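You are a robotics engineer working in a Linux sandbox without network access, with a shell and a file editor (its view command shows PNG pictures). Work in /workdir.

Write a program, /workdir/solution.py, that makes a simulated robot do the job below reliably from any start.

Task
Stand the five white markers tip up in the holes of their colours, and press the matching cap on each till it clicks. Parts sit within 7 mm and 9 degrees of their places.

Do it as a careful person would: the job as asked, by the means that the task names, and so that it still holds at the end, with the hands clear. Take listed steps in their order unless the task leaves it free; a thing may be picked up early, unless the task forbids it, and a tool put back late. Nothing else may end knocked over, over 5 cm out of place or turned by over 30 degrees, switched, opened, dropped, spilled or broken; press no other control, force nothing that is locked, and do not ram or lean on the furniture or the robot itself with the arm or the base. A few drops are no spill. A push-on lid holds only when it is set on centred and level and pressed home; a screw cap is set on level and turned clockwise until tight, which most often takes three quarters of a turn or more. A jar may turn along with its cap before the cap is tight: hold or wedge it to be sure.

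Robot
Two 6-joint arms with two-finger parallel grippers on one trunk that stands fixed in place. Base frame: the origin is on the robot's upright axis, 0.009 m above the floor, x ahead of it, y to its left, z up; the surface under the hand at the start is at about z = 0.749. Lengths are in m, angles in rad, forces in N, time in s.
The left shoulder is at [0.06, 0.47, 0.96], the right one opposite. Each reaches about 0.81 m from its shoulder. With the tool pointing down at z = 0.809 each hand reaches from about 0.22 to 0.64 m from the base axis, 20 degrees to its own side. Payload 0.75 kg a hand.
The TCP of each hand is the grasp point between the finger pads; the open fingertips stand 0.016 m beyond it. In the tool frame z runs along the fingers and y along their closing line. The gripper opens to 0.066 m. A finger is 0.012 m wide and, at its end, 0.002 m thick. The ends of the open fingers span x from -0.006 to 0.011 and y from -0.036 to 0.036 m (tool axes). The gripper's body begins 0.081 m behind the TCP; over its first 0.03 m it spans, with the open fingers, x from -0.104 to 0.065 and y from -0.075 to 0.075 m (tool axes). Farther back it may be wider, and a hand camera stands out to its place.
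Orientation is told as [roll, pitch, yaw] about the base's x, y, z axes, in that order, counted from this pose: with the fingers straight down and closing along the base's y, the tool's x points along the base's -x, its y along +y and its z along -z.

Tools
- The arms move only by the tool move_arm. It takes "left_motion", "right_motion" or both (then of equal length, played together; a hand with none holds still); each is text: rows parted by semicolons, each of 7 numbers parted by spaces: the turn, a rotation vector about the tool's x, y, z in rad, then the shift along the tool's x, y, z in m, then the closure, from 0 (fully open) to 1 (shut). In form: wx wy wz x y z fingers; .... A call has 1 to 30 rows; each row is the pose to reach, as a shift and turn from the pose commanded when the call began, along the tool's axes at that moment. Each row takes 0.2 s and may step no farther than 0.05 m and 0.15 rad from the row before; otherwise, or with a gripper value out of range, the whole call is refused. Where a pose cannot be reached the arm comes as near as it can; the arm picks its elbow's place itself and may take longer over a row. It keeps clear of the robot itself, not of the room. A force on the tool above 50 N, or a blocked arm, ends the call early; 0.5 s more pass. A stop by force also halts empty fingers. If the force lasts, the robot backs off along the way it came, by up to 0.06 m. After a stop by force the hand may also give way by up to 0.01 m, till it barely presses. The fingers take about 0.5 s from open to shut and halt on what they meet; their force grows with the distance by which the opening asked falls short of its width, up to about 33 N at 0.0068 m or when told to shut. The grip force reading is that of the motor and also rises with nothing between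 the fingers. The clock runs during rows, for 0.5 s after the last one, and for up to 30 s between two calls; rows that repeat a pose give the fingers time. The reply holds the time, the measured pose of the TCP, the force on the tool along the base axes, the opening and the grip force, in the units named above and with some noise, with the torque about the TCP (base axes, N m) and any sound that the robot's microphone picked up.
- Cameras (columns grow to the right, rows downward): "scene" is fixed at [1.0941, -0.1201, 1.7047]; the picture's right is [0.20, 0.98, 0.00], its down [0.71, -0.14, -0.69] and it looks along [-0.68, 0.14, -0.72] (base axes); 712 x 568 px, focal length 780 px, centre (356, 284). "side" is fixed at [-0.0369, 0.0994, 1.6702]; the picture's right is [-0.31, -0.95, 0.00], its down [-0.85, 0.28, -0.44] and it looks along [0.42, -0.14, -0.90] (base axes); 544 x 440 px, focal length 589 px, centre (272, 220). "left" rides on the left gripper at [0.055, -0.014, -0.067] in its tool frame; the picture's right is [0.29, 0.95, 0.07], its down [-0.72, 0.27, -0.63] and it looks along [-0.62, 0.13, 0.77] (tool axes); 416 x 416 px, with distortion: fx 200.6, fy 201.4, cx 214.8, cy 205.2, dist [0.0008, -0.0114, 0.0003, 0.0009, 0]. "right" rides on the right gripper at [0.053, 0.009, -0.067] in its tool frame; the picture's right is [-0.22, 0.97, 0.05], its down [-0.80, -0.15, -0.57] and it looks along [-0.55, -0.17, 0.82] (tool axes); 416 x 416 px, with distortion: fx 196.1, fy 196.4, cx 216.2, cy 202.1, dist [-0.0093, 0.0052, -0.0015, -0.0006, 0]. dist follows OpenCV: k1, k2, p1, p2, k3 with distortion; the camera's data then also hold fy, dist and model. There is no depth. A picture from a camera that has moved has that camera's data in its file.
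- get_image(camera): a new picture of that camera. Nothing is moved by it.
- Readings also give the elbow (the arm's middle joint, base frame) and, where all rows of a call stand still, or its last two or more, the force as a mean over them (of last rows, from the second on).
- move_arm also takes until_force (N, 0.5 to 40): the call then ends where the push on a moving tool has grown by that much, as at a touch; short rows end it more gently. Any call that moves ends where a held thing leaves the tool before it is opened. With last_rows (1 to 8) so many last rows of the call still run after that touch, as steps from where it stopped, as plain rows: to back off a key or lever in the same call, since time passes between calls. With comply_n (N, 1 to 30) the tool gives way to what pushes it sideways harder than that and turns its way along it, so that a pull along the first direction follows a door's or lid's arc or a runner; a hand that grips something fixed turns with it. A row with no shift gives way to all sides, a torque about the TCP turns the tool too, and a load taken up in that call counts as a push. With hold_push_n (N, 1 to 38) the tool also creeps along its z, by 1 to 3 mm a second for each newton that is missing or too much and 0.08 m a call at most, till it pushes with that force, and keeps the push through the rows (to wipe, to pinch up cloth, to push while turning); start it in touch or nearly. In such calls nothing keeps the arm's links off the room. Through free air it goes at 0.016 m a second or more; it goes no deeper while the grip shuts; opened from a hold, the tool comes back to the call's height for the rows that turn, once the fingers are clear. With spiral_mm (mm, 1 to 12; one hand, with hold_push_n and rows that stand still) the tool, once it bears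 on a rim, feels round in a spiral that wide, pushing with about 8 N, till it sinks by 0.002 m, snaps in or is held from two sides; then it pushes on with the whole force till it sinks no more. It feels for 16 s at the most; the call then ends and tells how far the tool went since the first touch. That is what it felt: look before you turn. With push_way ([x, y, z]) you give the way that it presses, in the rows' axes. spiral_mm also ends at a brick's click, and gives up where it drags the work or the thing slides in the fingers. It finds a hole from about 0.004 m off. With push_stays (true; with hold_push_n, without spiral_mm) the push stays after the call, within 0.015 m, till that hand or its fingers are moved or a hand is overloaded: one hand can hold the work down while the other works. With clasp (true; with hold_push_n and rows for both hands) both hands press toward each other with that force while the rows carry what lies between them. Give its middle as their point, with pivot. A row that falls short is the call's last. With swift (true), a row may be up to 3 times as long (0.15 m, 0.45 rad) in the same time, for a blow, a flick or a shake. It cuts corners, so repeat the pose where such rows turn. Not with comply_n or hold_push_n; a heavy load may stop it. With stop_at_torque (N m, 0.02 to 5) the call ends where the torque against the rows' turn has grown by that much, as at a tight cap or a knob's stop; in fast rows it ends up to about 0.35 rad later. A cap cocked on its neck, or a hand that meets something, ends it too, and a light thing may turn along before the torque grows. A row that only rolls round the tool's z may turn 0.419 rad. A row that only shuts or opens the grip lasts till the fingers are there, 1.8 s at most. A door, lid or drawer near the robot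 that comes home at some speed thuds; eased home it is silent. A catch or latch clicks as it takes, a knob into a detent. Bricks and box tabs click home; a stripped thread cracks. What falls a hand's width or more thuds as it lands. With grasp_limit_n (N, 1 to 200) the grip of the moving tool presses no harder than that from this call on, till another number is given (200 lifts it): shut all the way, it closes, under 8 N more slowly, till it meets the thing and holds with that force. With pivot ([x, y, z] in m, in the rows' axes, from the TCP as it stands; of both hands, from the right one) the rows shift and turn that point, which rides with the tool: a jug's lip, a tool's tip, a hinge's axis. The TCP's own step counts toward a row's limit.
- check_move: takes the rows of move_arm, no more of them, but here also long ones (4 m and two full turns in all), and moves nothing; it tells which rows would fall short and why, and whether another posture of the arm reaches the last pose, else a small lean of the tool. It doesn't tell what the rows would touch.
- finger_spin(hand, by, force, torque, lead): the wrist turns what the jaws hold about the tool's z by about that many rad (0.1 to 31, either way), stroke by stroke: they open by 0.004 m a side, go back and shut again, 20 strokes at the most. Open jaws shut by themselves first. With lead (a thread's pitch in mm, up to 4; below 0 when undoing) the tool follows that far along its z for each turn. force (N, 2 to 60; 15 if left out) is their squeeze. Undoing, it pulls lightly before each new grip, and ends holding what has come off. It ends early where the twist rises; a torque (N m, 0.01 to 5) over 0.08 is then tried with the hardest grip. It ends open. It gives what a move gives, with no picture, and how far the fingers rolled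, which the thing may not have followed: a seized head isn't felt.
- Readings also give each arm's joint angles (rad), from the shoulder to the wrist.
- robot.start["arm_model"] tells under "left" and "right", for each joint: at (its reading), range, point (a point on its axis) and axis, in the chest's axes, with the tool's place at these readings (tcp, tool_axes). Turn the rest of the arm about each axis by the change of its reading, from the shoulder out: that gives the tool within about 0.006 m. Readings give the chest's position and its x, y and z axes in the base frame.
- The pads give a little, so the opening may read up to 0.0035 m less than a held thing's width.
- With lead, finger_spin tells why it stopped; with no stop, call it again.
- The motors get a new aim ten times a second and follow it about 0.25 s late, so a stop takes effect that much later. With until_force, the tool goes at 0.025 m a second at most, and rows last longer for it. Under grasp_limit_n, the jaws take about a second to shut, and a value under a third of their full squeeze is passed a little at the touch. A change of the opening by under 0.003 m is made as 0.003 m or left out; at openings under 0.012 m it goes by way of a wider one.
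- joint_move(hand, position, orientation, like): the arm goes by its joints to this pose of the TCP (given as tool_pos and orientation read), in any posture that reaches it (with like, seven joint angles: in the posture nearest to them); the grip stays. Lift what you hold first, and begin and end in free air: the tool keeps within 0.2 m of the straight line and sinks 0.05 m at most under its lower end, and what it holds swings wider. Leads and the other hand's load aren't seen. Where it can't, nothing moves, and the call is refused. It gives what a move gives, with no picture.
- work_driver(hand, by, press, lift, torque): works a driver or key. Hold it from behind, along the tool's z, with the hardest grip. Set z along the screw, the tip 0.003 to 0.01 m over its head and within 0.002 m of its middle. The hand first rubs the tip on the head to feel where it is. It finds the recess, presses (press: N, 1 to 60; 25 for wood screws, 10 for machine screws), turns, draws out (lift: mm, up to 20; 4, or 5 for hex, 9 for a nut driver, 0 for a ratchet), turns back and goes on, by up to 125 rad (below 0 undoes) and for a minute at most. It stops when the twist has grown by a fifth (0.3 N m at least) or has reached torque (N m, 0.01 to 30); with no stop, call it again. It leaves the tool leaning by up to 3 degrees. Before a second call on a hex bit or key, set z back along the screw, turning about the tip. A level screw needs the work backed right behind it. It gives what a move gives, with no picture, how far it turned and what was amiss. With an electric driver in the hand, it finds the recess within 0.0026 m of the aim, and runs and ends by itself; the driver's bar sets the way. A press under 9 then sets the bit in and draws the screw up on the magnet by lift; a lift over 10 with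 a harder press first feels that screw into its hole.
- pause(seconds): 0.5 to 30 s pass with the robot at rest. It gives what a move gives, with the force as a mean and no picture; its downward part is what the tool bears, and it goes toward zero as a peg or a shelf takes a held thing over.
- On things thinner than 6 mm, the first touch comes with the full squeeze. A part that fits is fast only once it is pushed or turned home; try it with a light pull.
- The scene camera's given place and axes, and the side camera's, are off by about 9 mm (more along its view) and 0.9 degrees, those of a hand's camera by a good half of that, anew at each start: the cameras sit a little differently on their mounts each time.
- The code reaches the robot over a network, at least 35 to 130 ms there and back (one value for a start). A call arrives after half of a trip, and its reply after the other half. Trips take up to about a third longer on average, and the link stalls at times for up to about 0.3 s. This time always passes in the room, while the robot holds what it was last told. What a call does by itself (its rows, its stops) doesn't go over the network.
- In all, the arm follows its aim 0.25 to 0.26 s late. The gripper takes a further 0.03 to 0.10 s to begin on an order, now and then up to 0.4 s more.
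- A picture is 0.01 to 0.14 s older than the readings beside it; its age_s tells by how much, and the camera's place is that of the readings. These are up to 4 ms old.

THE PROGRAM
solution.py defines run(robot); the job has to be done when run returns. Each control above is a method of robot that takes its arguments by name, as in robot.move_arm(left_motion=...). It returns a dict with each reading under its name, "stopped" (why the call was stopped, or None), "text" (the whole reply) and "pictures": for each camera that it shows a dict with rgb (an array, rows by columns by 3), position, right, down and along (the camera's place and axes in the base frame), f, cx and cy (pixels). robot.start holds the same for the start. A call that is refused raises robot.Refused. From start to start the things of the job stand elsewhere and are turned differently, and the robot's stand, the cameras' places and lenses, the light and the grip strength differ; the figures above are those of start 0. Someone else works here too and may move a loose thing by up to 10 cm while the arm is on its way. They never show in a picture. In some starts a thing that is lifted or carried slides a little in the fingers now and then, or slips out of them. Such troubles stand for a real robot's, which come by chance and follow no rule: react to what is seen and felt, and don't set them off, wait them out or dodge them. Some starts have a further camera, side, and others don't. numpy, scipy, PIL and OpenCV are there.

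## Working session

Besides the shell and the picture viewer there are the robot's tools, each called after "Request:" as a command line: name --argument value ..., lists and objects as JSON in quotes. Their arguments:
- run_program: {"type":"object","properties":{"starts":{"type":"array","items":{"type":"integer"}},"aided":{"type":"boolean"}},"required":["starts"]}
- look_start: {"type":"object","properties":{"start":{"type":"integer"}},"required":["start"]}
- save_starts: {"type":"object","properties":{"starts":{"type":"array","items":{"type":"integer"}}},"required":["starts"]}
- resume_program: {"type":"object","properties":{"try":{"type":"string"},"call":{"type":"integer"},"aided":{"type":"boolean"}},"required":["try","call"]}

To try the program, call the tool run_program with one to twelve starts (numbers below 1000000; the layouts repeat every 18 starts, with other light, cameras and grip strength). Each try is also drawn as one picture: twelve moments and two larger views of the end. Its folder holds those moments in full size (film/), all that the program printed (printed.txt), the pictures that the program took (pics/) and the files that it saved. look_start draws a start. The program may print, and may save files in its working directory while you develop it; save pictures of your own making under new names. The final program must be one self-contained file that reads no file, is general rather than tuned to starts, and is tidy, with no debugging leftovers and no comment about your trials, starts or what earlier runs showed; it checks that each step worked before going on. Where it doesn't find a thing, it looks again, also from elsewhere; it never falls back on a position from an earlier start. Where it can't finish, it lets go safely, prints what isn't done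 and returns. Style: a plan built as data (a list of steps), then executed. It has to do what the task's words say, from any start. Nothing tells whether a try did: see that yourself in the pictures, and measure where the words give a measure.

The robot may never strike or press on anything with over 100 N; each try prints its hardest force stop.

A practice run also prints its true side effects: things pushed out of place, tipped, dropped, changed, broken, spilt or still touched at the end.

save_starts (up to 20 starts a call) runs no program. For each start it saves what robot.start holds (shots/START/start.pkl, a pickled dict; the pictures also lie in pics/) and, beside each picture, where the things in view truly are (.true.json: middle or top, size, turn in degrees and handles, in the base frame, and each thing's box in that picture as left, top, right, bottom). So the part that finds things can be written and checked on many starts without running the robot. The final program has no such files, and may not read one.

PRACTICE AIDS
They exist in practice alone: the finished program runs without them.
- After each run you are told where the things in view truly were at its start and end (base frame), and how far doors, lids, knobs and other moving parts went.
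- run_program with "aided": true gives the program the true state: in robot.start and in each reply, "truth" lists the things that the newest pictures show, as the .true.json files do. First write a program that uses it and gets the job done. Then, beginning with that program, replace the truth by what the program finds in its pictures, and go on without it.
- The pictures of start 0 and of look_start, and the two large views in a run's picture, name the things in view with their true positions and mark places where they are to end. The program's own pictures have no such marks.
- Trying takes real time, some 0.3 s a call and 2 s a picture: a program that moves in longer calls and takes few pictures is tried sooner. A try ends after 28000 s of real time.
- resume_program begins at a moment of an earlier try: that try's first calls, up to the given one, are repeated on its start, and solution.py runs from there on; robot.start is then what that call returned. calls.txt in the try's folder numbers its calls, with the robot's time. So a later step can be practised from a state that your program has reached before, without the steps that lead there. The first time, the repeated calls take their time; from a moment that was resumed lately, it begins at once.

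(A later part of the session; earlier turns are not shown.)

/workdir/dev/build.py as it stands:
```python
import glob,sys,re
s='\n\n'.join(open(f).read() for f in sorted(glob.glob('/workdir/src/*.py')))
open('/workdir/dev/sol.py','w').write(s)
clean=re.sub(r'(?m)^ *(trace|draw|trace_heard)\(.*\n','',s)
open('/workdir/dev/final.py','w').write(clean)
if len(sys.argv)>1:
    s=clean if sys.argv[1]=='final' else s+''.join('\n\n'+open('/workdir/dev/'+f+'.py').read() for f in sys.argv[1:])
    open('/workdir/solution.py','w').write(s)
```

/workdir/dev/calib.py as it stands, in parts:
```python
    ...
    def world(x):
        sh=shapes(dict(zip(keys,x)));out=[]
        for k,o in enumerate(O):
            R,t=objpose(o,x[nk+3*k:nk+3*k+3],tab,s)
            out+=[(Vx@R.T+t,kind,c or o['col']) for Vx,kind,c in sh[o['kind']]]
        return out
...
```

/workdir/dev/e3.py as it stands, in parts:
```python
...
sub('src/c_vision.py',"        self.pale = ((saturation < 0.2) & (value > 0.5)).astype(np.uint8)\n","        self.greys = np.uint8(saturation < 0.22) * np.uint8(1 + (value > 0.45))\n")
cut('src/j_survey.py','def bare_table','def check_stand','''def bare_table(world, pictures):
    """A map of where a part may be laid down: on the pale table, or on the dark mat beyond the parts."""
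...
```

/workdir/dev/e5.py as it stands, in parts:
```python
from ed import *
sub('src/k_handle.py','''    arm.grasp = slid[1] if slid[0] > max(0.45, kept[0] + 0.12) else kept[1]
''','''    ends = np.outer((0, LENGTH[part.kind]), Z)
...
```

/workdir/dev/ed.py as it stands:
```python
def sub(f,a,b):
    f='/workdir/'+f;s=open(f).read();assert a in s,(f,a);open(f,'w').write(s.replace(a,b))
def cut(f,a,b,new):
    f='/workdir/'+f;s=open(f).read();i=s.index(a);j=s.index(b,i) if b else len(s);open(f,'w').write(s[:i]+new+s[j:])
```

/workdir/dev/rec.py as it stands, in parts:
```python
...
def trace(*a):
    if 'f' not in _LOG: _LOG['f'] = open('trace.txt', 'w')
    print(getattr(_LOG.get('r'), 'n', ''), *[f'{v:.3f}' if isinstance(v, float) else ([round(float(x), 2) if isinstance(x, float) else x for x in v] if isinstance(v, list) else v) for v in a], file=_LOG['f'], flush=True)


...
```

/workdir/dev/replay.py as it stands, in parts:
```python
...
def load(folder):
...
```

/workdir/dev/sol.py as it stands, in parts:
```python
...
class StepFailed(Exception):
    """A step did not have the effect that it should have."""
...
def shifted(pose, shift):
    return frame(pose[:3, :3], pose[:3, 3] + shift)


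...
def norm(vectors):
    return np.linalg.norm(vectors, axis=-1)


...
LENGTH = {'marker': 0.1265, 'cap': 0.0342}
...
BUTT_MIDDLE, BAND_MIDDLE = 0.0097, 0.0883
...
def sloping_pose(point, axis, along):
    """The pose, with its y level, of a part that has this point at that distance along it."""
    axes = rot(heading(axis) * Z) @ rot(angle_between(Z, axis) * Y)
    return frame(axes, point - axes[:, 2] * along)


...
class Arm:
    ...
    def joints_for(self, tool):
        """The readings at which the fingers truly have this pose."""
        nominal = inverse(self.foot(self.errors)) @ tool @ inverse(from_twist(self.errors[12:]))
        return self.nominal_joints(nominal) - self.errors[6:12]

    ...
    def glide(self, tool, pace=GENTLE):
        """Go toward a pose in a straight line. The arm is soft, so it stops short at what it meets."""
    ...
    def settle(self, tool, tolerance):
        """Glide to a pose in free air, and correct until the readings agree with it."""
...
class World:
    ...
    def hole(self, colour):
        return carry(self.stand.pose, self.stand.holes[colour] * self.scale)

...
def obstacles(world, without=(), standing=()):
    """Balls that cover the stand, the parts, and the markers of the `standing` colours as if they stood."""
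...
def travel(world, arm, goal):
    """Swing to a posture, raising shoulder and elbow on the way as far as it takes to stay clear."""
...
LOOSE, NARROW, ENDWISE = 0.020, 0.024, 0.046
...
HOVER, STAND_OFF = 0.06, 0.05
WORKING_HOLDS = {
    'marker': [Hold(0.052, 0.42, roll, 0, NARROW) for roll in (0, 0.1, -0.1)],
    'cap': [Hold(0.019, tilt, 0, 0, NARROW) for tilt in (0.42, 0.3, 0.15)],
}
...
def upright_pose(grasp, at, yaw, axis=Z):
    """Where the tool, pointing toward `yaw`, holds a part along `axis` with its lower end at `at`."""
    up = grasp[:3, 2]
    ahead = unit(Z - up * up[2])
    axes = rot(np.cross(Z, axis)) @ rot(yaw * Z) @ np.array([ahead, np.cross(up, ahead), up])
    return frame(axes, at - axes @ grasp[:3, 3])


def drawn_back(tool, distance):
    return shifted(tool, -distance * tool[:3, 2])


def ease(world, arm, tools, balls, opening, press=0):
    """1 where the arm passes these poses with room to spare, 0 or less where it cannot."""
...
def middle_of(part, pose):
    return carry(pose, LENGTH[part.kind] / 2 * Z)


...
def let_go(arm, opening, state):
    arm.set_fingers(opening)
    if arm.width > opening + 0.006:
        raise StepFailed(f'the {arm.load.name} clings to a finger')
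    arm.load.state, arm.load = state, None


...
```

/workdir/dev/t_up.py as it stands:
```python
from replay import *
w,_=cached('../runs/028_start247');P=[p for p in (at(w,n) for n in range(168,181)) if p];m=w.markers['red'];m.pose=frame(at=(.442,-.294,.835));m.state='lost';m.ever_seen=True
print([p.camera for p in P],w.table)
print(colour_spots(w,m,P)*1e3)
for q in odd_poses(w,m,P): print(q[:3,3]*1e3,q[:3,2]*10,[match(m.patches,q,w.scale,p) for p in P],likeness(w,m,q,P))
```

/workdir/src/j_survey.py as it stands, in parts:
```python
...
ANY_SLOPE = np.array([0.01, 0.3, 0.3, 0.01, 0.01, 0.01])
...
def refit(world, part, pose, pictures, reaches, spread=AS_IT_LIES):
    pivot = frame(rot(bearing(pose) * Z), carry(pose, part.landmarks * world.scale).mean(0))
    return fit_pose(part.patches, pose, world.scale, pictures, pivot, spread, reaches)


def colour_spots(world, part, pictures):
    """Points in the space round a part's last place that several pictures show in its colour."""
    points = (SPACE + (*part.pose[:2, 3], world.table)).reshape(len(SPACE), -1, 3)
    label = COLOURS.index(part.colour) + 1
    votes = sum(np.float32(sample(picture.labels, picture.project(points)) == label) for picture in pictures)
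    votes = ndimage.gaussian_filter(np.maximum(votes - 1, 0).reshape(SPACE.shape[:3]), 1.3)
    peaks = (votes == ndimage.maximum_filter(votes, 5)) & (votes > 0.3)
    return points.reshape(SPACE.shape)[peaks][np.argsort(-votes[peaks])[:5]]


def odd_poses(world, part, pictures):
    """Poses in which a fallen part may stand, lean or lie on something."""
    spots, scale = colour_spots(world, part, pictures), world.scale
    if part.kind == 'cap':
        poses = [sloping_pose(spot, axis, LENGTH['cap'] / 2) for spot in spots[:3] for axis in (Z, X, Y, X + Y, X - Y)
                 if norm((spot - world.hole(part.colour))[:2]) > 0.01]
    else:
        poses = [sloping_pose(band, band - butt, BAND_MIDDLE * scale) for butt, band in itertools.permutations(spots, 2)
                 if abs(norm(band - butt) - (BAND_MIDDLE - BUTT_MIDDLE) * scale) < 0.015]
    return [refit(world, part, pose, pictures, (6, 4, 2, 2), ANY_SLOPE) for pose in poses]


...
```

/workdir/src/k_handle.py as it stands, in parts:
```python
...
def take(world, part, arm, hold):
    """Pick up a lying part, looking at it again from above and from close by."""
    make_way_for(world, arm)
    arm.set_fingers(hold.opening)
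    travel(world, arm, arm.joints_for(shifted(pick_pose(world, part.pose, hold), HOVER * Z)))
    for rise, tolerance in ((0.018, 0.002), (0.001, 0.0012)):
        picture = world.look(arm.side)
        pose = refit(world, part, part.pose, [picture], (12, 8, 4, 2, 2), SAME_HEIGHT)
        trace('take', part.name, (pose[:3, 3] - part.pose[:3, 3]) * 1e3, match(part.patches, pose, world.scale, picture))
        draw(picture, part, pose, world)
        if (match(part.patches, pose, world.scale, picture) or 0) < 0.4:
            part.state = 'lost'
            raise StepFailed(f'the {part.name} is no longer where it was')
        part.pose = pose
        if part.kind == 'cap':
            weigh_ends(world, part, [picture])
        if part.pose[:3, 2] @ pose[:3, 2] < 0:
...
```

```bash
cd /workdir && cat > /tmp/e.py <<'EOF'
import sys; sys.path.insert(0,'/workdir/dev')
from ed import *
sub('src/j_survey.py','np.argsort(-votes[peaks])[:5]]','np.argsort(-votes[peaks])[:8]]')
cut('src/j_survey.py',"        poses = [sloping_pose(spot, axis,","    return [refit(world, part, pose, pictures, (6, 4, 2, 2), ANY_SLOPE)",'''        spots = spots[norm(spots[:, :2] - world.hole(part.colour)[:2]) > 0.01][:4]
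        poses = [sloping_pose(spot, axis, LENGTH['cap'] / 2) for spot in spots for axis in (Z, X, Y, X + Y, X - Y)]
    else:
        poses = [sloping_pose(band, band - butt, BAND_MIDDLE * scale)
                 for band in spots for butt in (*spots, np.r_[band[:2], world.table + BUTT_MIDDLE])
                 if abs(norm(band - butt) - (BAND_MIDDLE - BUTT_MIDDLE) * scale) < 0.015]
''')
sub('src/k_handle.py','''    for rise, tolerance in ((0.018, 0.002), (0.001, 0.0012)):
''','''    for rise, tolerance in ((0.018, 0.002), (0.001, 0.0012)):
        if arm.blocked:
            raise StepFailed(f'something is in the way of the {arm.side} hand')
''')
EOF
python /tmp/e.py; python dev/build.py; cd dev; python t_up.py | cut -c1-60,150-260 | tail -30; python - <<'EOF'
import sys,glob; sys.path.insert(0,'/workdir/dev')
from replay import *
for f in sorted(glob.glob('/workdir/runs/0[12][6789]*')):
    if f.split('/')[-1][:3] not in('018','019','026','027'): continue
    S,L=load(f);F=[]
    for l in open(f+'/trace.txt'):
        t=l.split()
        if t[1]=='take':
            n=int(t[0]);c=L[n-1][1]['camera'];F.append(norm(np.array(L[n-2][2][c+'_contact_force'])))
    print(f[-3:],'%.0f'%max(F),end='; ')
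EOF
```

```text
['scene', 'side', 'right', 'right', 'right'] 0.7649315603616
[[ 442.  -258.   808.9]
 [ 442.  -242.   804.9]
 [ 438.  -294.   844.9]
 [ 442.  -438.   780.9]
 [ 422.  -250.   776.9]]
[ 438.5 -306.3  857.4] [ 0.4  7.7 -6.4] [0.14705882352941177
[ 443.6 -229.   794.1] [-0.6 -7.7  6.3] [0.18461538461538463
[ 422.  -248.3  777.9] [ 2.  -5.4  8.2] [0.3442622950819672,
[ 439.3 -293.5  765. ] [-0.1 -0.  10. ] [0.6229508196721312,
[ 440.  -296.2  850.3] [-2.2  5.  -8.3] [0.2222222222222222,
108 10; 122 11; 200 8; 201 11; 202 9; 203 11; 204 8; 205 7; 206 8; 207 10; 208 8; 209 8; 210 9; 211 10; 212 9; 213 8; 214 9; 215 8; 216 10; 217 12; 229 10; 230 9; 231 9; 232 9; 233 9; 234 8; 235 10; 236 9; 237 10; 238 10; 239 8; 240 8; 241 9; 242 8; 243 9; 244 9; 
```

```bash
cd /workdir && (cd dev; python t_up.py | awk '{print $NF}' | tail -5) && cat > dev/m6.py <<'EOF'
_take = take
_S = Counter()


def take(world, part, arm, hold):
    _take(world, part, arm, hold)
    if part.name not in _S and _S[part.kind] < 2 and hold in WORKING_HOLDS[part.kind]:
        at = np.r_[middle_of(part, part.pose)[:2], world.table + (0.002 if part.kind == 'marker' else 0.025)]
        balls = obstacles(world)
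        e, yaw = max((ease(world, arm, [t := upright_pose(arm.grasp, at, yaw), drawn_back(t, .05)], balls, LOOSE), yaw) for yaw in np.arange(0, 6.2, .2))
        if e <= 0:
            return
        _S[part.name] += 1; _S[part.kind] += 1
        tool = upright_pose(arm.grasp, at, yaw)
        travel(world, arm, arm.joints_for(shifted(tool, 0.02 * Z)))
        arm.settle(tool, 0.001)
        part.pose = arm.tool @ arm.grasp
        let_go(arm, 0.03, 'lost')
        arm.glide(drawn_back(arm.tool, STAND_OFF))
        trace('FAILED STOOD', part.name, at * 1e3)
        raise StepFailed('test stood')
EOF
python dev/build.py rec m1 m6 && python -c "import solution"
```

```text
0
0
0
0.2970598738947885
0
```

Request:
run_program --starts '[251,252]'

```text
start 251: the program ran to its end; ended at 918 s after 529 calls; force stops 0; side effects: none; picture: runs/029_start251/film.png
truly, at the start (base frame, m): marker stand middle [0.543, 0.026, 0.773], turned -167.0 degrees; red brush marker middle [0.432, -0.173, 0.756], turned 102.0 degrees; orange brush marker middle [0.447, 0.143, 0.756], turned -91.0 degrees; green brush marker middle [0.378, 0.026, 0.756], turned -173.0 degrees; blue brush marker middle [0.438, -0.105, 0.756], turned 78.0 degrees; purple brush marker middle [0.458, 0.227, 0.756], turned -121.0 degrees; red marker cap middle [0.439, -0.246, 0.756], turned -142.0 degrees; orange marker cap middle [0.349, -0.258, 0.756], turned -37.0 degrees; green marker cap middle [0.356, 0.288, 0.756], turned -117.0 degrees; blue marker cap middle [0.315, 0.084, 0.756], turned 142.0 degrees; purple marker cap middle [0.504, 0.272, 0.756], turned -101.0 degrees; flower print scrap middle [0.654, 0.256, 0.751], turned -156.0 degrees; white thumb nut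 middle [0.349, -0.39, 0.777], turned -84.0 degrees; runner cover middle [0.35, -0.391, 0.765], turned -84.0 degrees; refill middle [0.349, -0.387, 0.76], turned -84.0 degrees; purple runner middle [0.35, -0.391, 0.766], turned -84.0 degrees
truly, at the end (base frame, m): marker stand middle [0.543, 0.025, 0.773], turned -166.0 degrees; red brush marker middle [0.323, -0.05, 0.811], turned -174.0 degrees; orange brush marker middle [0.448, 0.142, 0.811], turned -86.0 degrees; green brush marker middle [0.542, 0.026, 0.821], turned -15.0 degrees; blue brush marker middle [0.506, 0.016, 0.82], turned 5.0 degrees; purple brush marker middle [0.468, 0.006, 0.82], turned -117.0 degrees; red marker cap middle [0.439, -0.246, 0.756], turned -142.0 degrees; orange marker cap middle [0.349, -0.258, 0.756], turned -37.0 degrees; green marker cap middle [0.355, 0.286, 0.766], turned 84.0 degrees; blue marker cap middle [0.505, 0.016, 0.871], turned -87.0 degrees; purple marker cap middle [0.503, 0.272, 0.766], turned 73.0 degrees; white thumb nut middle [0.349, -0.39, 0.777], turned -84.0 degrees; runner cover middle [0.35, -0.391, 0.765], turned -84.0 degrees; refill middle [0.349, -0.387, 0.76], turned -84.0 degrees; purple runner middle [0.35, -0.391, 0.766], turned -84.0 degrees; cassette middle [0.515, -0.462, 0.757], turned -132.0 degrees
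truly, parts that move: tape runner roller turns from 0 (shut) to 360 (open) degrees: -0 at the start, -0 to -0 on the way, -0 at the end
Trying to stand the red marker in its hole: test stood.
Trying to stand the red marker in its hole: no arm can take the red marker to its hole.
Trying to stand the orange marker in its hole: test stood.
Trying to stand the orange marker in its hole: no arm can take the orange marker to its hole.
Trying to stand the red marker in its hole: no arm can take the red marker to its hole.
Trying to stand the red marker in its hole: no arm can take the red marker to its hole.
Trying to stand the orange marker in its hole: no arm can take the orange marker to its hole.
Trying to stand the orange marker in its hole: no arm can take the orange marker to its hole.
Trying to stand the red marker in its hole: no arm can take the red marker to its hole.
Trying to stand the red marker in its hole: no arm can take the red marker to its hole.
Trying to stand the orange marker in its hole: no arm can take the orange marker to its hole.
Trying to stand the orange marker in its hole: no arm can take the orange marker to its hole.
Trying to put the green cap on: test stood.
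Trying to put the green cap on: no arm can take the green cap to its hole.
Trying to put the purple cap on: test stood.
Trying to put the purple cap on: no arm can take the purple cap to its hole.
Trying to put the green cap on: no arm can take the green cap to its hole.
Trying to put the green cap on: no arm can take the green cap to its hole.
Trying to put the purple cap on: no arm can take the purple cap to its hole.
Trying to put the purple cap on: no arm can take the purple cap to its hole.
Trying to put the green cap on: no arm can take the green cap to its hole.
Trying to put the green cap on: no arm can take the green cap to its hole.
Trying to put the purple cap on: no arm can take the purple cap to its hole.
Trying to put the purple cap on: no arm can take the purple cap to its hole.
Not in place: red marker, orange marker, red cap, orange cap, green cap, purple cap.

start 252: the program ran to its end; ended at 881 s after 511 calls; force stops 0; side effects: none; picture: runs/029_start252/film.png
truly, at the start (base frame, m): marker stand middle [0.422, 0.051, 0.773], turned -91.0 degrees; red brush marker middle [0.396, 0.197, 0.757], turned 95.0 degrees; orange brush marker middle [0.375, -0.184, 0.757], turned 72.0 degrees; green brush marker middle [0.348, 0.244, 0.757], turned -75.0 degrees; blue brush marker middle [0.322, 0.007, 0.757], turned 23.0 degrees; purple brush marker middle [0.416, -0.089, 0.757], turned 90.0 degrees; red marker cap middle [0.489, -0.133, 0.757], turned -6.0 degrees; orange marker cap middle [0.338, 0.281, 0.757], turned 30.0 degrees; green marker cap middle [0.281, -0.03, 0.757], turned 123.0 degrees; blue marker cap middle [0.448, 0.27, 0.757], turned -73.0 degrees; purple marker cap middle [0.483, 0.083, 0.757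], turned -79.0 degrees; white thumb nut middle [0.388, -0.387, 0.778], turned -80.0 degrees; runner cover middle [0.388, -0.389, 0.765], turned -80.0 degrees; refill middle [0.388, -0.385, 0.761], turned -80.0 degrees; purple runner middle [0.388, -0.389, 0.767], turned -80.0 degrees; cassette middle [0.487, -0.378, 0.758], turned -88.0 degrees
truly, at the end (base frame, m): marker stand middle [0.422, 0.052, 0.773], turned -91.0 degrees; red brush marker middle [0.424, 0.13, 0.821], turned -91.0 degrees; orange brush marker middle [0.376, -0.184, 0.813], turned -105.0 degrees; green brush marker middle [0.423, 0.052, 0.821], turned -91.0 degrees; blue brush marker middle [0.422, 0.012, 0.821], turned -94.0 degrees; purple brush marker middle [0.42, -0.027, 0.821], turned -87.0 degrees; red marker cap middle [0.495, -0.139, 0.767], turned -76.0 degrees; orange marker cap middle [0.338, 0.281, 0.757], turned 30.0 degrees; green marker cap middle [0.423, 0.052, 0.873], turned -171.0 degrees; blue marker cap middle [0.422, 0.012, 0.873], turned 178.0 degrees; purple marker cap middle [0.493, 0.201, 0.767], turned 107.0 degrees; white thumb nut middle [0.388, -0.387, 0.778], turned -80.0 degrees; runner cover middle [0.388, -0.389, 0.765], turned -80.0 degrees; refill middle [0.388, -0.385, 0.761], turned -80.0 degrees; purple runner middle [0.388, -0.389, 0.767], turned -80.0 degrees; cassette middle [0.487, -0.378, 0.758], turned -88.0 degrees
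truly, parts that move: tape runner roller turns from 0 (shut) to 360 (open) degrees: 0 at the start, 0 to 0 on the way, 0 at the end
Trying to stand the red marker in its hole: test stood.
Trying to stand the orange marker in its hole: test stood.
Trying to stand the orange marker in its hole: no arm can take the orange marker to its hole.
Trying to stand the green marker in its hole: the green marker is no longer where it was.
Trying to stand the orange marker in its hole: no arm can take the orange marker to its hole.
Trying to stand the orange marker in its hole: no arm can take the orange marker to its hole.
Trying to stand the orange marker in its hole: no arm can take the orange marker to its hole.
Trying to stand the orange marker in its hole: no arm can take the orange marker to its hole.
Trying to put the red cap on: test stood.
Trying to put the red cap on: no arm can take the red cap to its hole.
Trying to put the purple cap on: test stood.
Trying to put the purple cap on: no arm can take the purple cap to its hole.
Trying to put the red cap on: no arm can take the red cap to its hole.
Trying to put the red cap on: no arm can take the red cap to its hole.
Trying to put the purple cap on: no arm can take the purple cap to its hole.
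Trying to put the purple cap on: no arm can take the purple cap to its hole.
Trying to put the red cap on: no arm can take the red cap to its hole.
Trying to put the red cap on: no arm can take the red cap to its hole.
Trying to put the purple cap on: no arm can take the purple cap to its hole.
Trying to put the purple cap on: no arm can take the purple cap to its hole.
Not in place: orange marker, red cap, orange cap, purple cap.
```

```bash
cd /workdir && python dev/rep.py 029 | cut -c1-200
```

```text
== 029_start251
   108 FAILED STOOD red marker [319.5 -50.6 752.6]
   108 FAILED stand the red marker in its hole test stood
   133 FAILED stand the red marker in its hole no arm can take the red marker to its hole
   160 FAILED STOOD orange marker [444.9 142.6 752.6]
   160 FAILED stand the orange marker in its hole test stood
   177 FAILED stand the orange marker in its hole no arm can take the orange marker to its hole
   372 FAILED stand the red marker in its hole no arm can take the red marker to its hole
   374 FAILED stand the red marker in its hole no arm can take the red marker to its hole
   376 FAILED stand the orange marker in its hole no arm can take the orange marker to its hole
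   378 FAILED stand the orange marker in its hole no arm can take the orange marker to its hole
   380 FAILED stand the red marker in its hole no arm can take the red marker to its hole
   382 FAILED stand the red marker in its hole no arm can take the red marker to its hole
   384 FAILED stand the orange marker in its hole no arm can take the orange marker to its hole
   386 FAILED stand the orange marker in its hole no arm can take the orange marker to its hole
   410 FAILED STOOD green cap [353.7 288.1 775.6]
   410 FAILED put the green cap on test stood
   424 FAILED put the green cap on no arm can take the green cap to its hole
   499 FAILED STOOD purple cap [500.7 272.9 775.6]
   499 FAILED put the purple cap on test stood
   512 FAILED put the purple cap on no arm can take the purple cap to its hole
   514 FAILED put the green cap on no arm can take the green cap to its hole
   516 FAILED put the green cap on no arm can take the green cap to its hole
   518 FAILED put the purple cap on no arm can take the purple cap to its hole
   520 FAILED put the purple cap on no arm can take the purple cap to its hole
   522 FAILED put the green cap on no arm can take the green cap to its hole
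   524 FAILED put the green cap on no arm can take the green cap to its hole
   526 FAILED put the purple cap on no arm can take the purple cap to its hole
   528 FAILED put the purple cap on no arm can take the purple cap to its hole
   cal 13 13 probes 0000162000000000010000000000 down 34 36 34 snaps 4 cov 1.0 | 122lean0.38 126lean0.38 131lean0.38 172lean0.31 175lean0.31 350hole0.63 422lean0.68 422idgc0.46 510idpc0.42
== 029_start252
   100 FAILED STOOD red marker [401.1 196.5 752.3]
   100 FAILED stand the red marker in its hole test stood
   179 FAILED STOOD orange marker [ 376.7 -184.3  752.3]
   179 FAILED stand the orange marker in its hole test stood
   198 FAILED stand the orange marker in its hole no arm can take the orange marker to its hole
   206 FAILED stand the green marker in its hole the green marker is no longer where it was
   338 FAILED stand the orange marker in its hole no arm can take the orange marker to its hole
   340 FAILED stand the orange marker in its hole no arm can take the orange marker to its hole
   342 FAILED stand the orange marker in its hole no arm can take the orange marker to its hole
   344 FAILED stand the orange marker in its hole no arm can take the orange marker to its hole
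   378 FAILED STOOD red cap [ 497.5 -141.3  775.3]
   378 FAILED put the red cap on test stood
   392 FAILED put the red cap on no arm can take the red cap to its hole
   481 FAILED STOOD purple cap [497.6 200.9 775.3]
   481 FAILED put the purple cap on test stood
   494 FAILED put the purple cap on no arm can take the purple cap to its hole
   496 FAILED put the red cap on no arm can take the red cap to its hole
   498 FAILED put the red cap on no arm can take the red cap to its hole
   500 FAILED put the purple cap on no arm can take the purple cap to its hole
   502 FAILED put the purple cap on no arm can take the purple cap to its hole
   504 FAILED put the red cap on no arm can take the red cap to its hole
   506 FAILED put the red cap on no arm can take the red cap to its hole
   508 FAILED put the purple cap on no arm can take the purple cap to its hole
   510 FAILED put the purple cap on no arm can take the purple cap to its hole
   cal 13 13 probes 01000111000000110000000000 down 34 33 33 35 snaps 8 4 cov 1.0 1.0 | 111lean0.33 196lean0.27 218lean0.27 492idpc0.44
```

```bash
cd /workdir && ls src dev && wc -l src/*
```

```text
dev:
a.txt
b.txt
build.py
cal0.pkl
cal11.pkl
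cal16.pkl
calib.py
col.py
crops.pkl
crops013.pkl
crops017.pkl
ds.pkl
ds.py
ds2.py
e1.py
e2.py
e3.py
e4.py
e5.py
e6.py
ed.py
final.py
fing.py
fing2.py
fr.py
fr2.py
fr3.py
fr4.py
fr5.py
kerr.py
kerr2.py
kin0.py
kp.py
lint.py
m0.png
m1.png
m1.py
m2.png
m2.py
m3.png
m3.py
m4.py
m5.py
m6.py
m_survey.py
mo.py
mont.py
pic.py
pl.py
pnp.py
rec.py
rep.py
replay.py
sol.py
summ.py
t216.py
t_alike.py
t_cal.py
t_coax.py
t_f.py
t_false.py
t_find.py
t_id.py
t_id2.py
t_k.py
t_m2.py
t_m3.py
t_m4.py
t_m5.py
t_m6.py
t_m7.py
t_m8.py
t_mouth.py
t_odd.py
t_plan.py
t_set.py
t_sim.py
t_slip.py
t_slope.py
t_take.py
t_taper.py
t_tip.py
t_up.py
t_w3.py
t_why.py
t_why2.py
tip013.pkl
tip017.pkl
v.png
v2.png
vis0.py
z.png
z.py
z2.png

src:
a_geometry.py
b_things.py
c_vision.py
d_find.py
e_arm.py
f_hand.py
g_world.py
h_plan.py
i_holds.py
j_survey.py
k_handle.py
l_run.py
   83 src/a_geometry.py
   68 src/b_things.py
  220 src/c_vision.py
   88 src/d_find.py
  182 src/e_arm.py
   67 src/f_hand.py
  139 src/g_world.py
  128 src/h_plan.py
  153 src/i_holds.py
  316 src/j_survey.py
  386 src/k_handle.py
   74 src/l_run.py
 1904 total
```

```bash
cd /workdir && cat src/h_plan.py src/i_holds.py
```

```text
# ---------------------------------------------------------------- room to move

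PLATFORM = np.array([-0.5, -0.7, 0]), np.array([0.17, 0.7, 0.84])
PLATFORM_EDGE = PLATFORM[1] * (1, 0, 1) + np.outer(np.linspace(-0.2, 0.2, 41), Y)
VIEW_RAY = unit(np.array([-0.33, 0, 0.95]))
STAND_TOP = np.array([(x, y, 0) for x in np.linspace(-0.5, 0.5, 27) for y in np.linspace(-0.5, 0.5, 7)])
HUMPS = [(0, 0, 1), *itertools.product((0.1, 0.2, 0.35, 0.5, 0.7), (0, 0.7, -0.5), (3, 12))]


def spine(world, part, pose):
    """Balls (x, y, z, radius) that fill a part."""
    length = LENGTH[part.kind] * world.scale
    centres = carry(pose, np.outer(np.linspace(0.005, length - 0.005, int(length / 0.01) + 1), Z))
    return np.c_[centres, np.full(len(centres), 0.008)]


def pillars(world, colours):
    """Balls that cover the markers of these colours as they stand, loosely, in their holes."""
    return np.array([(*world.hole(colour) + height * Z, 0.008 + 0.03 * height - tapering * max(0, height - 0.055))
                     for colour in colours for height in np.linspace(0.005, 0.085, 9)
                     for tapering in [0.2 * (world.caps[colour].state == 'lying')]]).reshape(-1, 4)


def obstacles(world, without=(), standing=()):
    """Balls that cover the stand, the parts, and the markers of the `standing` colours as if they stood."""
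    if not world.calibrated:
        return np.array([[0.45, 0, world.table, 0]])
    top = carry(world.stand.pose, STAND_TOP * STAND_SIZE * world.scale)
    lying = [spine(world, part, part.pose) for part in world.parts if part.state == 'lying' and part not in without]
    colours = [colour for colour, marker in world.markers.items()
               if marker not in without and (marker.state in ('placed', 'lost') or colour in standing)]
    return np.vstack([np.c_[top, np.zeros(len(top))], *lying, pillars(world, colours)])


def gap(shape, centres, radii):
    return ((centres @ shape.planes[:, :3].T + shape.planes[:, 3]).max(1) - radii).min()


def finger_gap(centres, radii, opening):
    return gap(FINGER, np.c_[centres[:, 0], abs(centres[:, 1]) - opening / 2, centres[:, 2]], radii)


def clearance(world, arm, joints, balls, opening):
    """The least distance from fingers, hand and forearm to the balls, and from the hand to the furniture."""
    tool = arm.tool_at(joints)
    centres, radii = carry(inverse(tool), balls[:, :3]), balls[:, 3]
    corners = carry(tool, np.vstack([shape.corners for shape in HAND_BODY]))
    nominal, (_, _, elbow, wrist, _, _), _ = arm.chain(joints)
    edge = carry(inverse(nominal), PLATFORM_EDGE + nominal[1, 3] * Y)
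    return min(finger_gap(centres, radii, opening), finger_gap(edge, 0.007, opening),
               min(gap(shape, centres, radii) for shape in HAND_BODY) - 0.003,
               min(gap(shape, edge, 0.005) for shape in HAND_BODY),
               (distance_to_segment(balls[:, :3], elbow, wrist) - radii).min() - 0.05,
               corners[:, 2].min() - world.table,
               distance_to_box(corners, *PLATFORM).min())


def headroom(world, arm, joints, balls):
    """The clearance of a travelling arm, whose fingertips and load have to keep off the table too."""
    tool = arm.tool_at(joints)
    own = np.array([[*tool[:3, 3], 0.02]])
    if arm.load:
        own = np.vstack([own, spine(world, arm.load, tool @ arm.grasp)])
    return min(clearance(world, arm, joints, balls, arm.width),
               (own[:, 2] - own[:, 3]).min() - world.table - 0.015,
               (norm(own[:, None, :3] - balls[:, :3]) - own[:, 3:] - balls[:, 3]).min())


def travel(world, arm, goal):
    """Swing to a posture, raising shoulder and elbow on the way as far as it takes to stay clear."""
    balls, shares = obstacles(world), np.linspace(0, 1, 31)
    straight = np.linspace(arm.joints, goal, len(shares))
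    at_ends = [headroom(world, arm, joints, balls) - 0.003 for joints in (arm.joints, goal)]
    wanted = min(0.02 if world.calibrated else 0.07, *at_ends)
    best, best_room = None, 0.002
    for height, elbow, steepness in HUMPS:
        hump = np.minimum(1, steepness * np.minimum(shares, 1 - shares))
        path = straight + np.outer(hump * height, (0, -1, elbow, 0, 0, 0))
        if min(arm.room(joints) for joints in path) < min(0, arm.room(path[0]), arm.room(goal)) - 1e-6:
            continue
        room = min(headroom(world, arm, joints, balls) for joints in (*path[1:-1], *(path[1:] + path[:-1]) / 2))
        if room > best_room or room >= wanted:
            best, best_room = path, room
        if room >= wanted:
            break
    if best is None:
        raise StepFailed(f'no free way for the {arm.side} arm')
    arm.swing(best[1:])


def park(world, arm):
    if abs(arm.joints - arm.rest).max() > 0.1:
        travel(world, arm, arm.rest)


def make_way_for(world, arm):
    for other in world.arms:
        if other is not arm:
            park(world, other)


def hand_axes(yaw, tilt, roll):
    """A hand pointing down with its camera side toward `yaw`, the fingers tilted toward that side."""
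    return rot(yaw * Z) @ rot((np.pi + roll) * X) @ rot(tilt * Y)


def viewpoints(world, arm, target, distance, tilts):
    """Postures in which the hand camera looks at the target."""
    balls, postures = obstacles(world), []
    for yaw, tilt, roll in itertools.product(np.radians(range(0, 360, 30)), tilts, (0, -0.35, 0.35)):
        axes = hand_axes(yaw, tilt, roll)
        joints = arm.joints_for(frame(axes, target - axes @ (VIEW_RAY * distance + arm.mount[:3, 3])))
        if arm.room(joints) > 0 and headroom(world, arm, joints, balls) > (0.025 if world.calibrated else 0.07):
            postures.append(joints)
    return postures


def most_telling(arm, postures, visited):
    """The posture whose picture would add most to what the visited ones tell of the arm's errors."""
    def information(joints):
        motions = camera_motions(arm, joints) * arm.spread[:, None]
        at_tool = motions[:, 3:] + np.cross(motions[:, :3], arm.tool_at(joints)[:3, 3])
        rows = np.c_[motions[:, :3] / 0.005, at_tool / 0.001]
        return rows @ rows.T

    known = sum(map(information, visited), np.eye(len(arm.spread)))
    return max(postures, key=lambda joints: np.linalg.slogdet(known + information(joints))[1]
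               - 0.15 * abs(joints - arm.joints).max())
# ---------------------------------------------------------------- ways to hold a part

Hold = namedtuple('Hold', 'at tilt roll turn opening')
LOOSE, NARROW, ENDWISE = 0.020, 0.024, 0.046
TIP_MIDDLE = np.array([0.0024, 0, 0.016])
TIP_GAP, GRAZE = 0.0005, 0.004
HOVER, STAND_OFF = 0.06, 0.05
WORKING_HOLDS = {
    'marker': [Hold(0.052, 0.42, roll, 0, NARROW) for roll in (0, 0.1, -0.1)],
    'cap': [Hold(0.019, tilt, 0, 0, NARROW) for tilt in (0.42, 0.3, 0.15)],
}
CAP_TILTS = (0, 0.35, -0.35, 0.6, -0.7, -0.9)
MOVING_HOLDS = {
    'marker': [Hold(at, tilt, roll, turn, NARROW if abs(roll) < 0.3 else LOOSE)
               for at in (0.058, 0.035, 0.078) for tilt in (0, 0.35, -0.4, 0.6)
               for roll in (0, 0.12, -0.12, 0.24, -0.24, 0.42, -0.42) for turn in (0, np.pi)],
    'cap': [Hold(0.017, tilt, roll, turn, NARROW if abs(roll) < 0.3 else LOOSE)
            for tilt in CAP_TILTS for roll in (0, 0.2, -0.2, 0.35, -0.35) for turn in (0, np.pi)]
    + [Hold(0.017, tilt, 0, turn, ENDWISE) for tilt in CAP_TILTS for turn in (np.pi / 2, -np.pi / 2)],
}
UPRIGHT_HOLDS = {
    kind: [Hold(at, tilt, 0, turn, NARROW) for tilt in (-0.7, 0.6) for turn in np.radians(range(0, 360, 15))]
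    for kind, at in (('marker', 0.065), ('cap', 0.017))
}
HARDEST_PRESS = 40
EASY = 0.35


def pick_pose(world, pose, hold):
    """Where the tool takes a lying part, the fingertips just off the table."""
    axes = hand_axes(bearing(pose) + np.pi + hold.turn, hold.tilt, hold.roll)
    lowest_corner = abs(axes[2, :2]) @ (0.0048, hold.opening / 2)
    beyond = (HALF_WIDTH * world.scale - TIP_GAP - lowest_corner) / -axes[2, 2]
    return frame(axes, carry(pose, hold.at * world.scale * Z) + axes @ (beyond * Z - TIP_MIDDLE))


def laying_hold(hold, grasp):
    """The hold by which a part that sits like this in the fingers comes down as level as it can."""
    if hold.opening == ENDWISE:
        return hold
    across, _, ahead = grasp[:3, 2]
    tilt = np.clip(np.arctan(ahead / (across or 1e-9)), -0.9, 0.6)
    return hold._replace(tilt=tilt, roll=0, turn=np.pi * (across > 0))


def upright_pose(grasp, at, yaw, axis=Z):
    """Where the tool, pointing toward `yaw`, holds a part along `axis` with its lower end at `at`."""
    up = grasp[:3, 2]
    ahead = unit(Z - up * up[2])
    axes = rot(np.cross(Z, axis)) @ rot(yaw * Z) @ np.array([ahead, np.cross(up, ahead), up])
    return frame(axes, at - axes @ grasp[:3, 3])


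def drawn_back(tool, distance):
    return shifted(tool, -distance * tool[:3, 2])


def ease(world, arm, tools, balls, opening, press=0):
    """1 where the arm passes these poses with room to spare, 0 or less where it cannot."""
    postures = np.array([arm.joints_for(tool) for tool in tools])
    room = min(arm.room(joints) for joints in (*postures, postures[0] + arm.give(postures[0], -press * Z)))
    if room <= 0 or np.ptp(postures, axis=0).max() > 1:
        return -1
    return min(1, room / 0.15, *(clearance(world, arm, joints, balls, opening) / 0.007 for joints in postures))


def ease_of_pick(world, arm, pose, hold, balls):
    tool = pick_pose(world, pose, hold)
    return ease(world, arm, [shifted(tool, rise * Z) for rise in (0, HOVER / 2, HOVER)], balls, hold.opening)


def best_approach(world, arm, part, grasp, standing=()):
    """The ease and the yaw of the best way to bring a part, held like this, to its hole."""
    balls = obstacles(world, (part, world.markers[part.colour]), standing)
    heights = (-0.019, 0.01) if part.kind == 'marker' else (SHOULDER - HOLE_DEPTH, LENGTH['marker'] - HOLE_DEPTH + 0.01)
    options = []
    for turn in np.radians(range(0, 360, 10)):
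        yaw = heading(world.stand.pose[:3, 1]) + turn
        tools = [upright_pose(grasp, world.hole(part.colour) + height * Z, yaw) for height in heights]
        tools += [drawn_back(tool, STAND_OFF) for tool in tools]
        worth = ease(world, arm, tools, balls, LOOSE, HARDEST_PRESS / 2 * (part.kind == 'cap'))
        options.append((worth * (1 - 0.3 * np.sin(turn) ** 2), yaw))
    return max(options)


def planned_grasp(world, hold):
    pose = lying_pose(Z, X, 0)
    return inverse(pick_pose(world, pose, hold)) @ pose


def working_options(world, part, standing=()):
    """For each arm and hold, the ease with which the part can then be brought to its hole."""
    return {(arm, hold): 0.85 ** rank * best_approach(world, arm, part, planned_grasp(world, hold), standing)[0]
            for arm in world.arms for rank, hold in enumerate(WORKING_HOLDS[part.kind])}


def is_level(pose):
    return abs(pose[2, 2]) < 0.15


def best_pick(world, options, pose, balls):
    """The ease, the arm and the hold of the best of these options for a part that lies at this pose."""
    rated = [(worth * ease_of_pick(world, arm, pose, hold, balls) if worth > 0 and is_level(pose) else -1, arm, hold)
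             for (arm, hold), worth in options.items()]
    return max(rated, key=lambda option: option[0])


def free_places(world, part):
    """Poses on the bare table, clear of the other things, in which the part could lie. Near ones first."""
    others = obstacles(world, [part])[:, :2]
    length = LENGTH[part.kind] * world.scale
    middles = MAP_GRID[::12, ::12][world.bare[::12, ::12]]
    for middle in middles[np.argsort(norm(middles - carry(part.pose, length / 2 * Z)[:2]))]:
        for turn in np.radians([0, 45, -45, 90, -90, 135, -135, 180]):
            axis = rot((bearing(part.pose) + turn) * Z) @ X
            pose = lying_pose(np.r_[middle, world.table + HALF_WIDTH * world.scale], axis, length)
            points = spine(world, part, pose)[:, :2]
            cells = np.clip((points - MAP_GRID[0, 0]) / MAP_CELL, 0, np.array(world.bare.shape) - 1).astype(int)
            if world.bare[tuple(cells.T)].all() and norm(points[:, None] - others).min() > 0.036:
                yield pose


def sureness(hold):
    """A hold is less sure the more the hand leans, and least where a pad can wedge in a cap's mouth."""
    return (1 - 2 * abs(hold.roll)) * (1 - 0.5 * hold.tilt ** 2) * (0.15 if hold.opening == ENDWISE else 1)


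def ways_to_move(world, part, balls):
    """The best few ways in which each arm can lift a part just to move it, with the ease of each."""
    holds = (UPRIGHT_HOLDS if abs(part.pose[2, 2]) > 0.97 else MOVING_HOLDS)[part.kind]
    ways = [(ease_of_pick(world, arm, part.pose, hold, balls) * sureness(hold), arm, hold)
            for arm in world.arms for hold in holds]
    ways = sorted((way for way in ways if way[0] > 0), key=lambda way: -way[0])
    return [way for arm in world.arms for way in [way for way in ways if way[1] is arm][:3]]


def plan_relocation(world, part, options, later_balls, least):
    """An arm, a hold and a new place for a part, from which one of the options is easier than `least`."""
    balls = obstacles(world, [part])
    ways = ways_to_move(world, part, balls) or ways_to_move(world, part, balls - (0, 0, 0, GRAZE))
    if not ways or max(options.values()) <= least:
        return None
    best, best_worth = None, 0
    for pose in itertools.islice(free_places(world, part), 2500):
        afterwards = best_pick(world, options, pose, later_balls)[0]
        for worth, arm, hold in ways if afterwards > least else ():
            level = laying_hold(hold, inverse(pick_pose(world, part.pose, hold)) @ part.pose)
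            worth *= afterwards * ease_of_pick(world, arm, pose, level, balls)
            if worth > best_worth:
                best, best_worth = (arm, hold, pose), worth
        if best_worth > 0.75 * max(way[0] for way in ways) * max(options.values()):
            break
    return best
```

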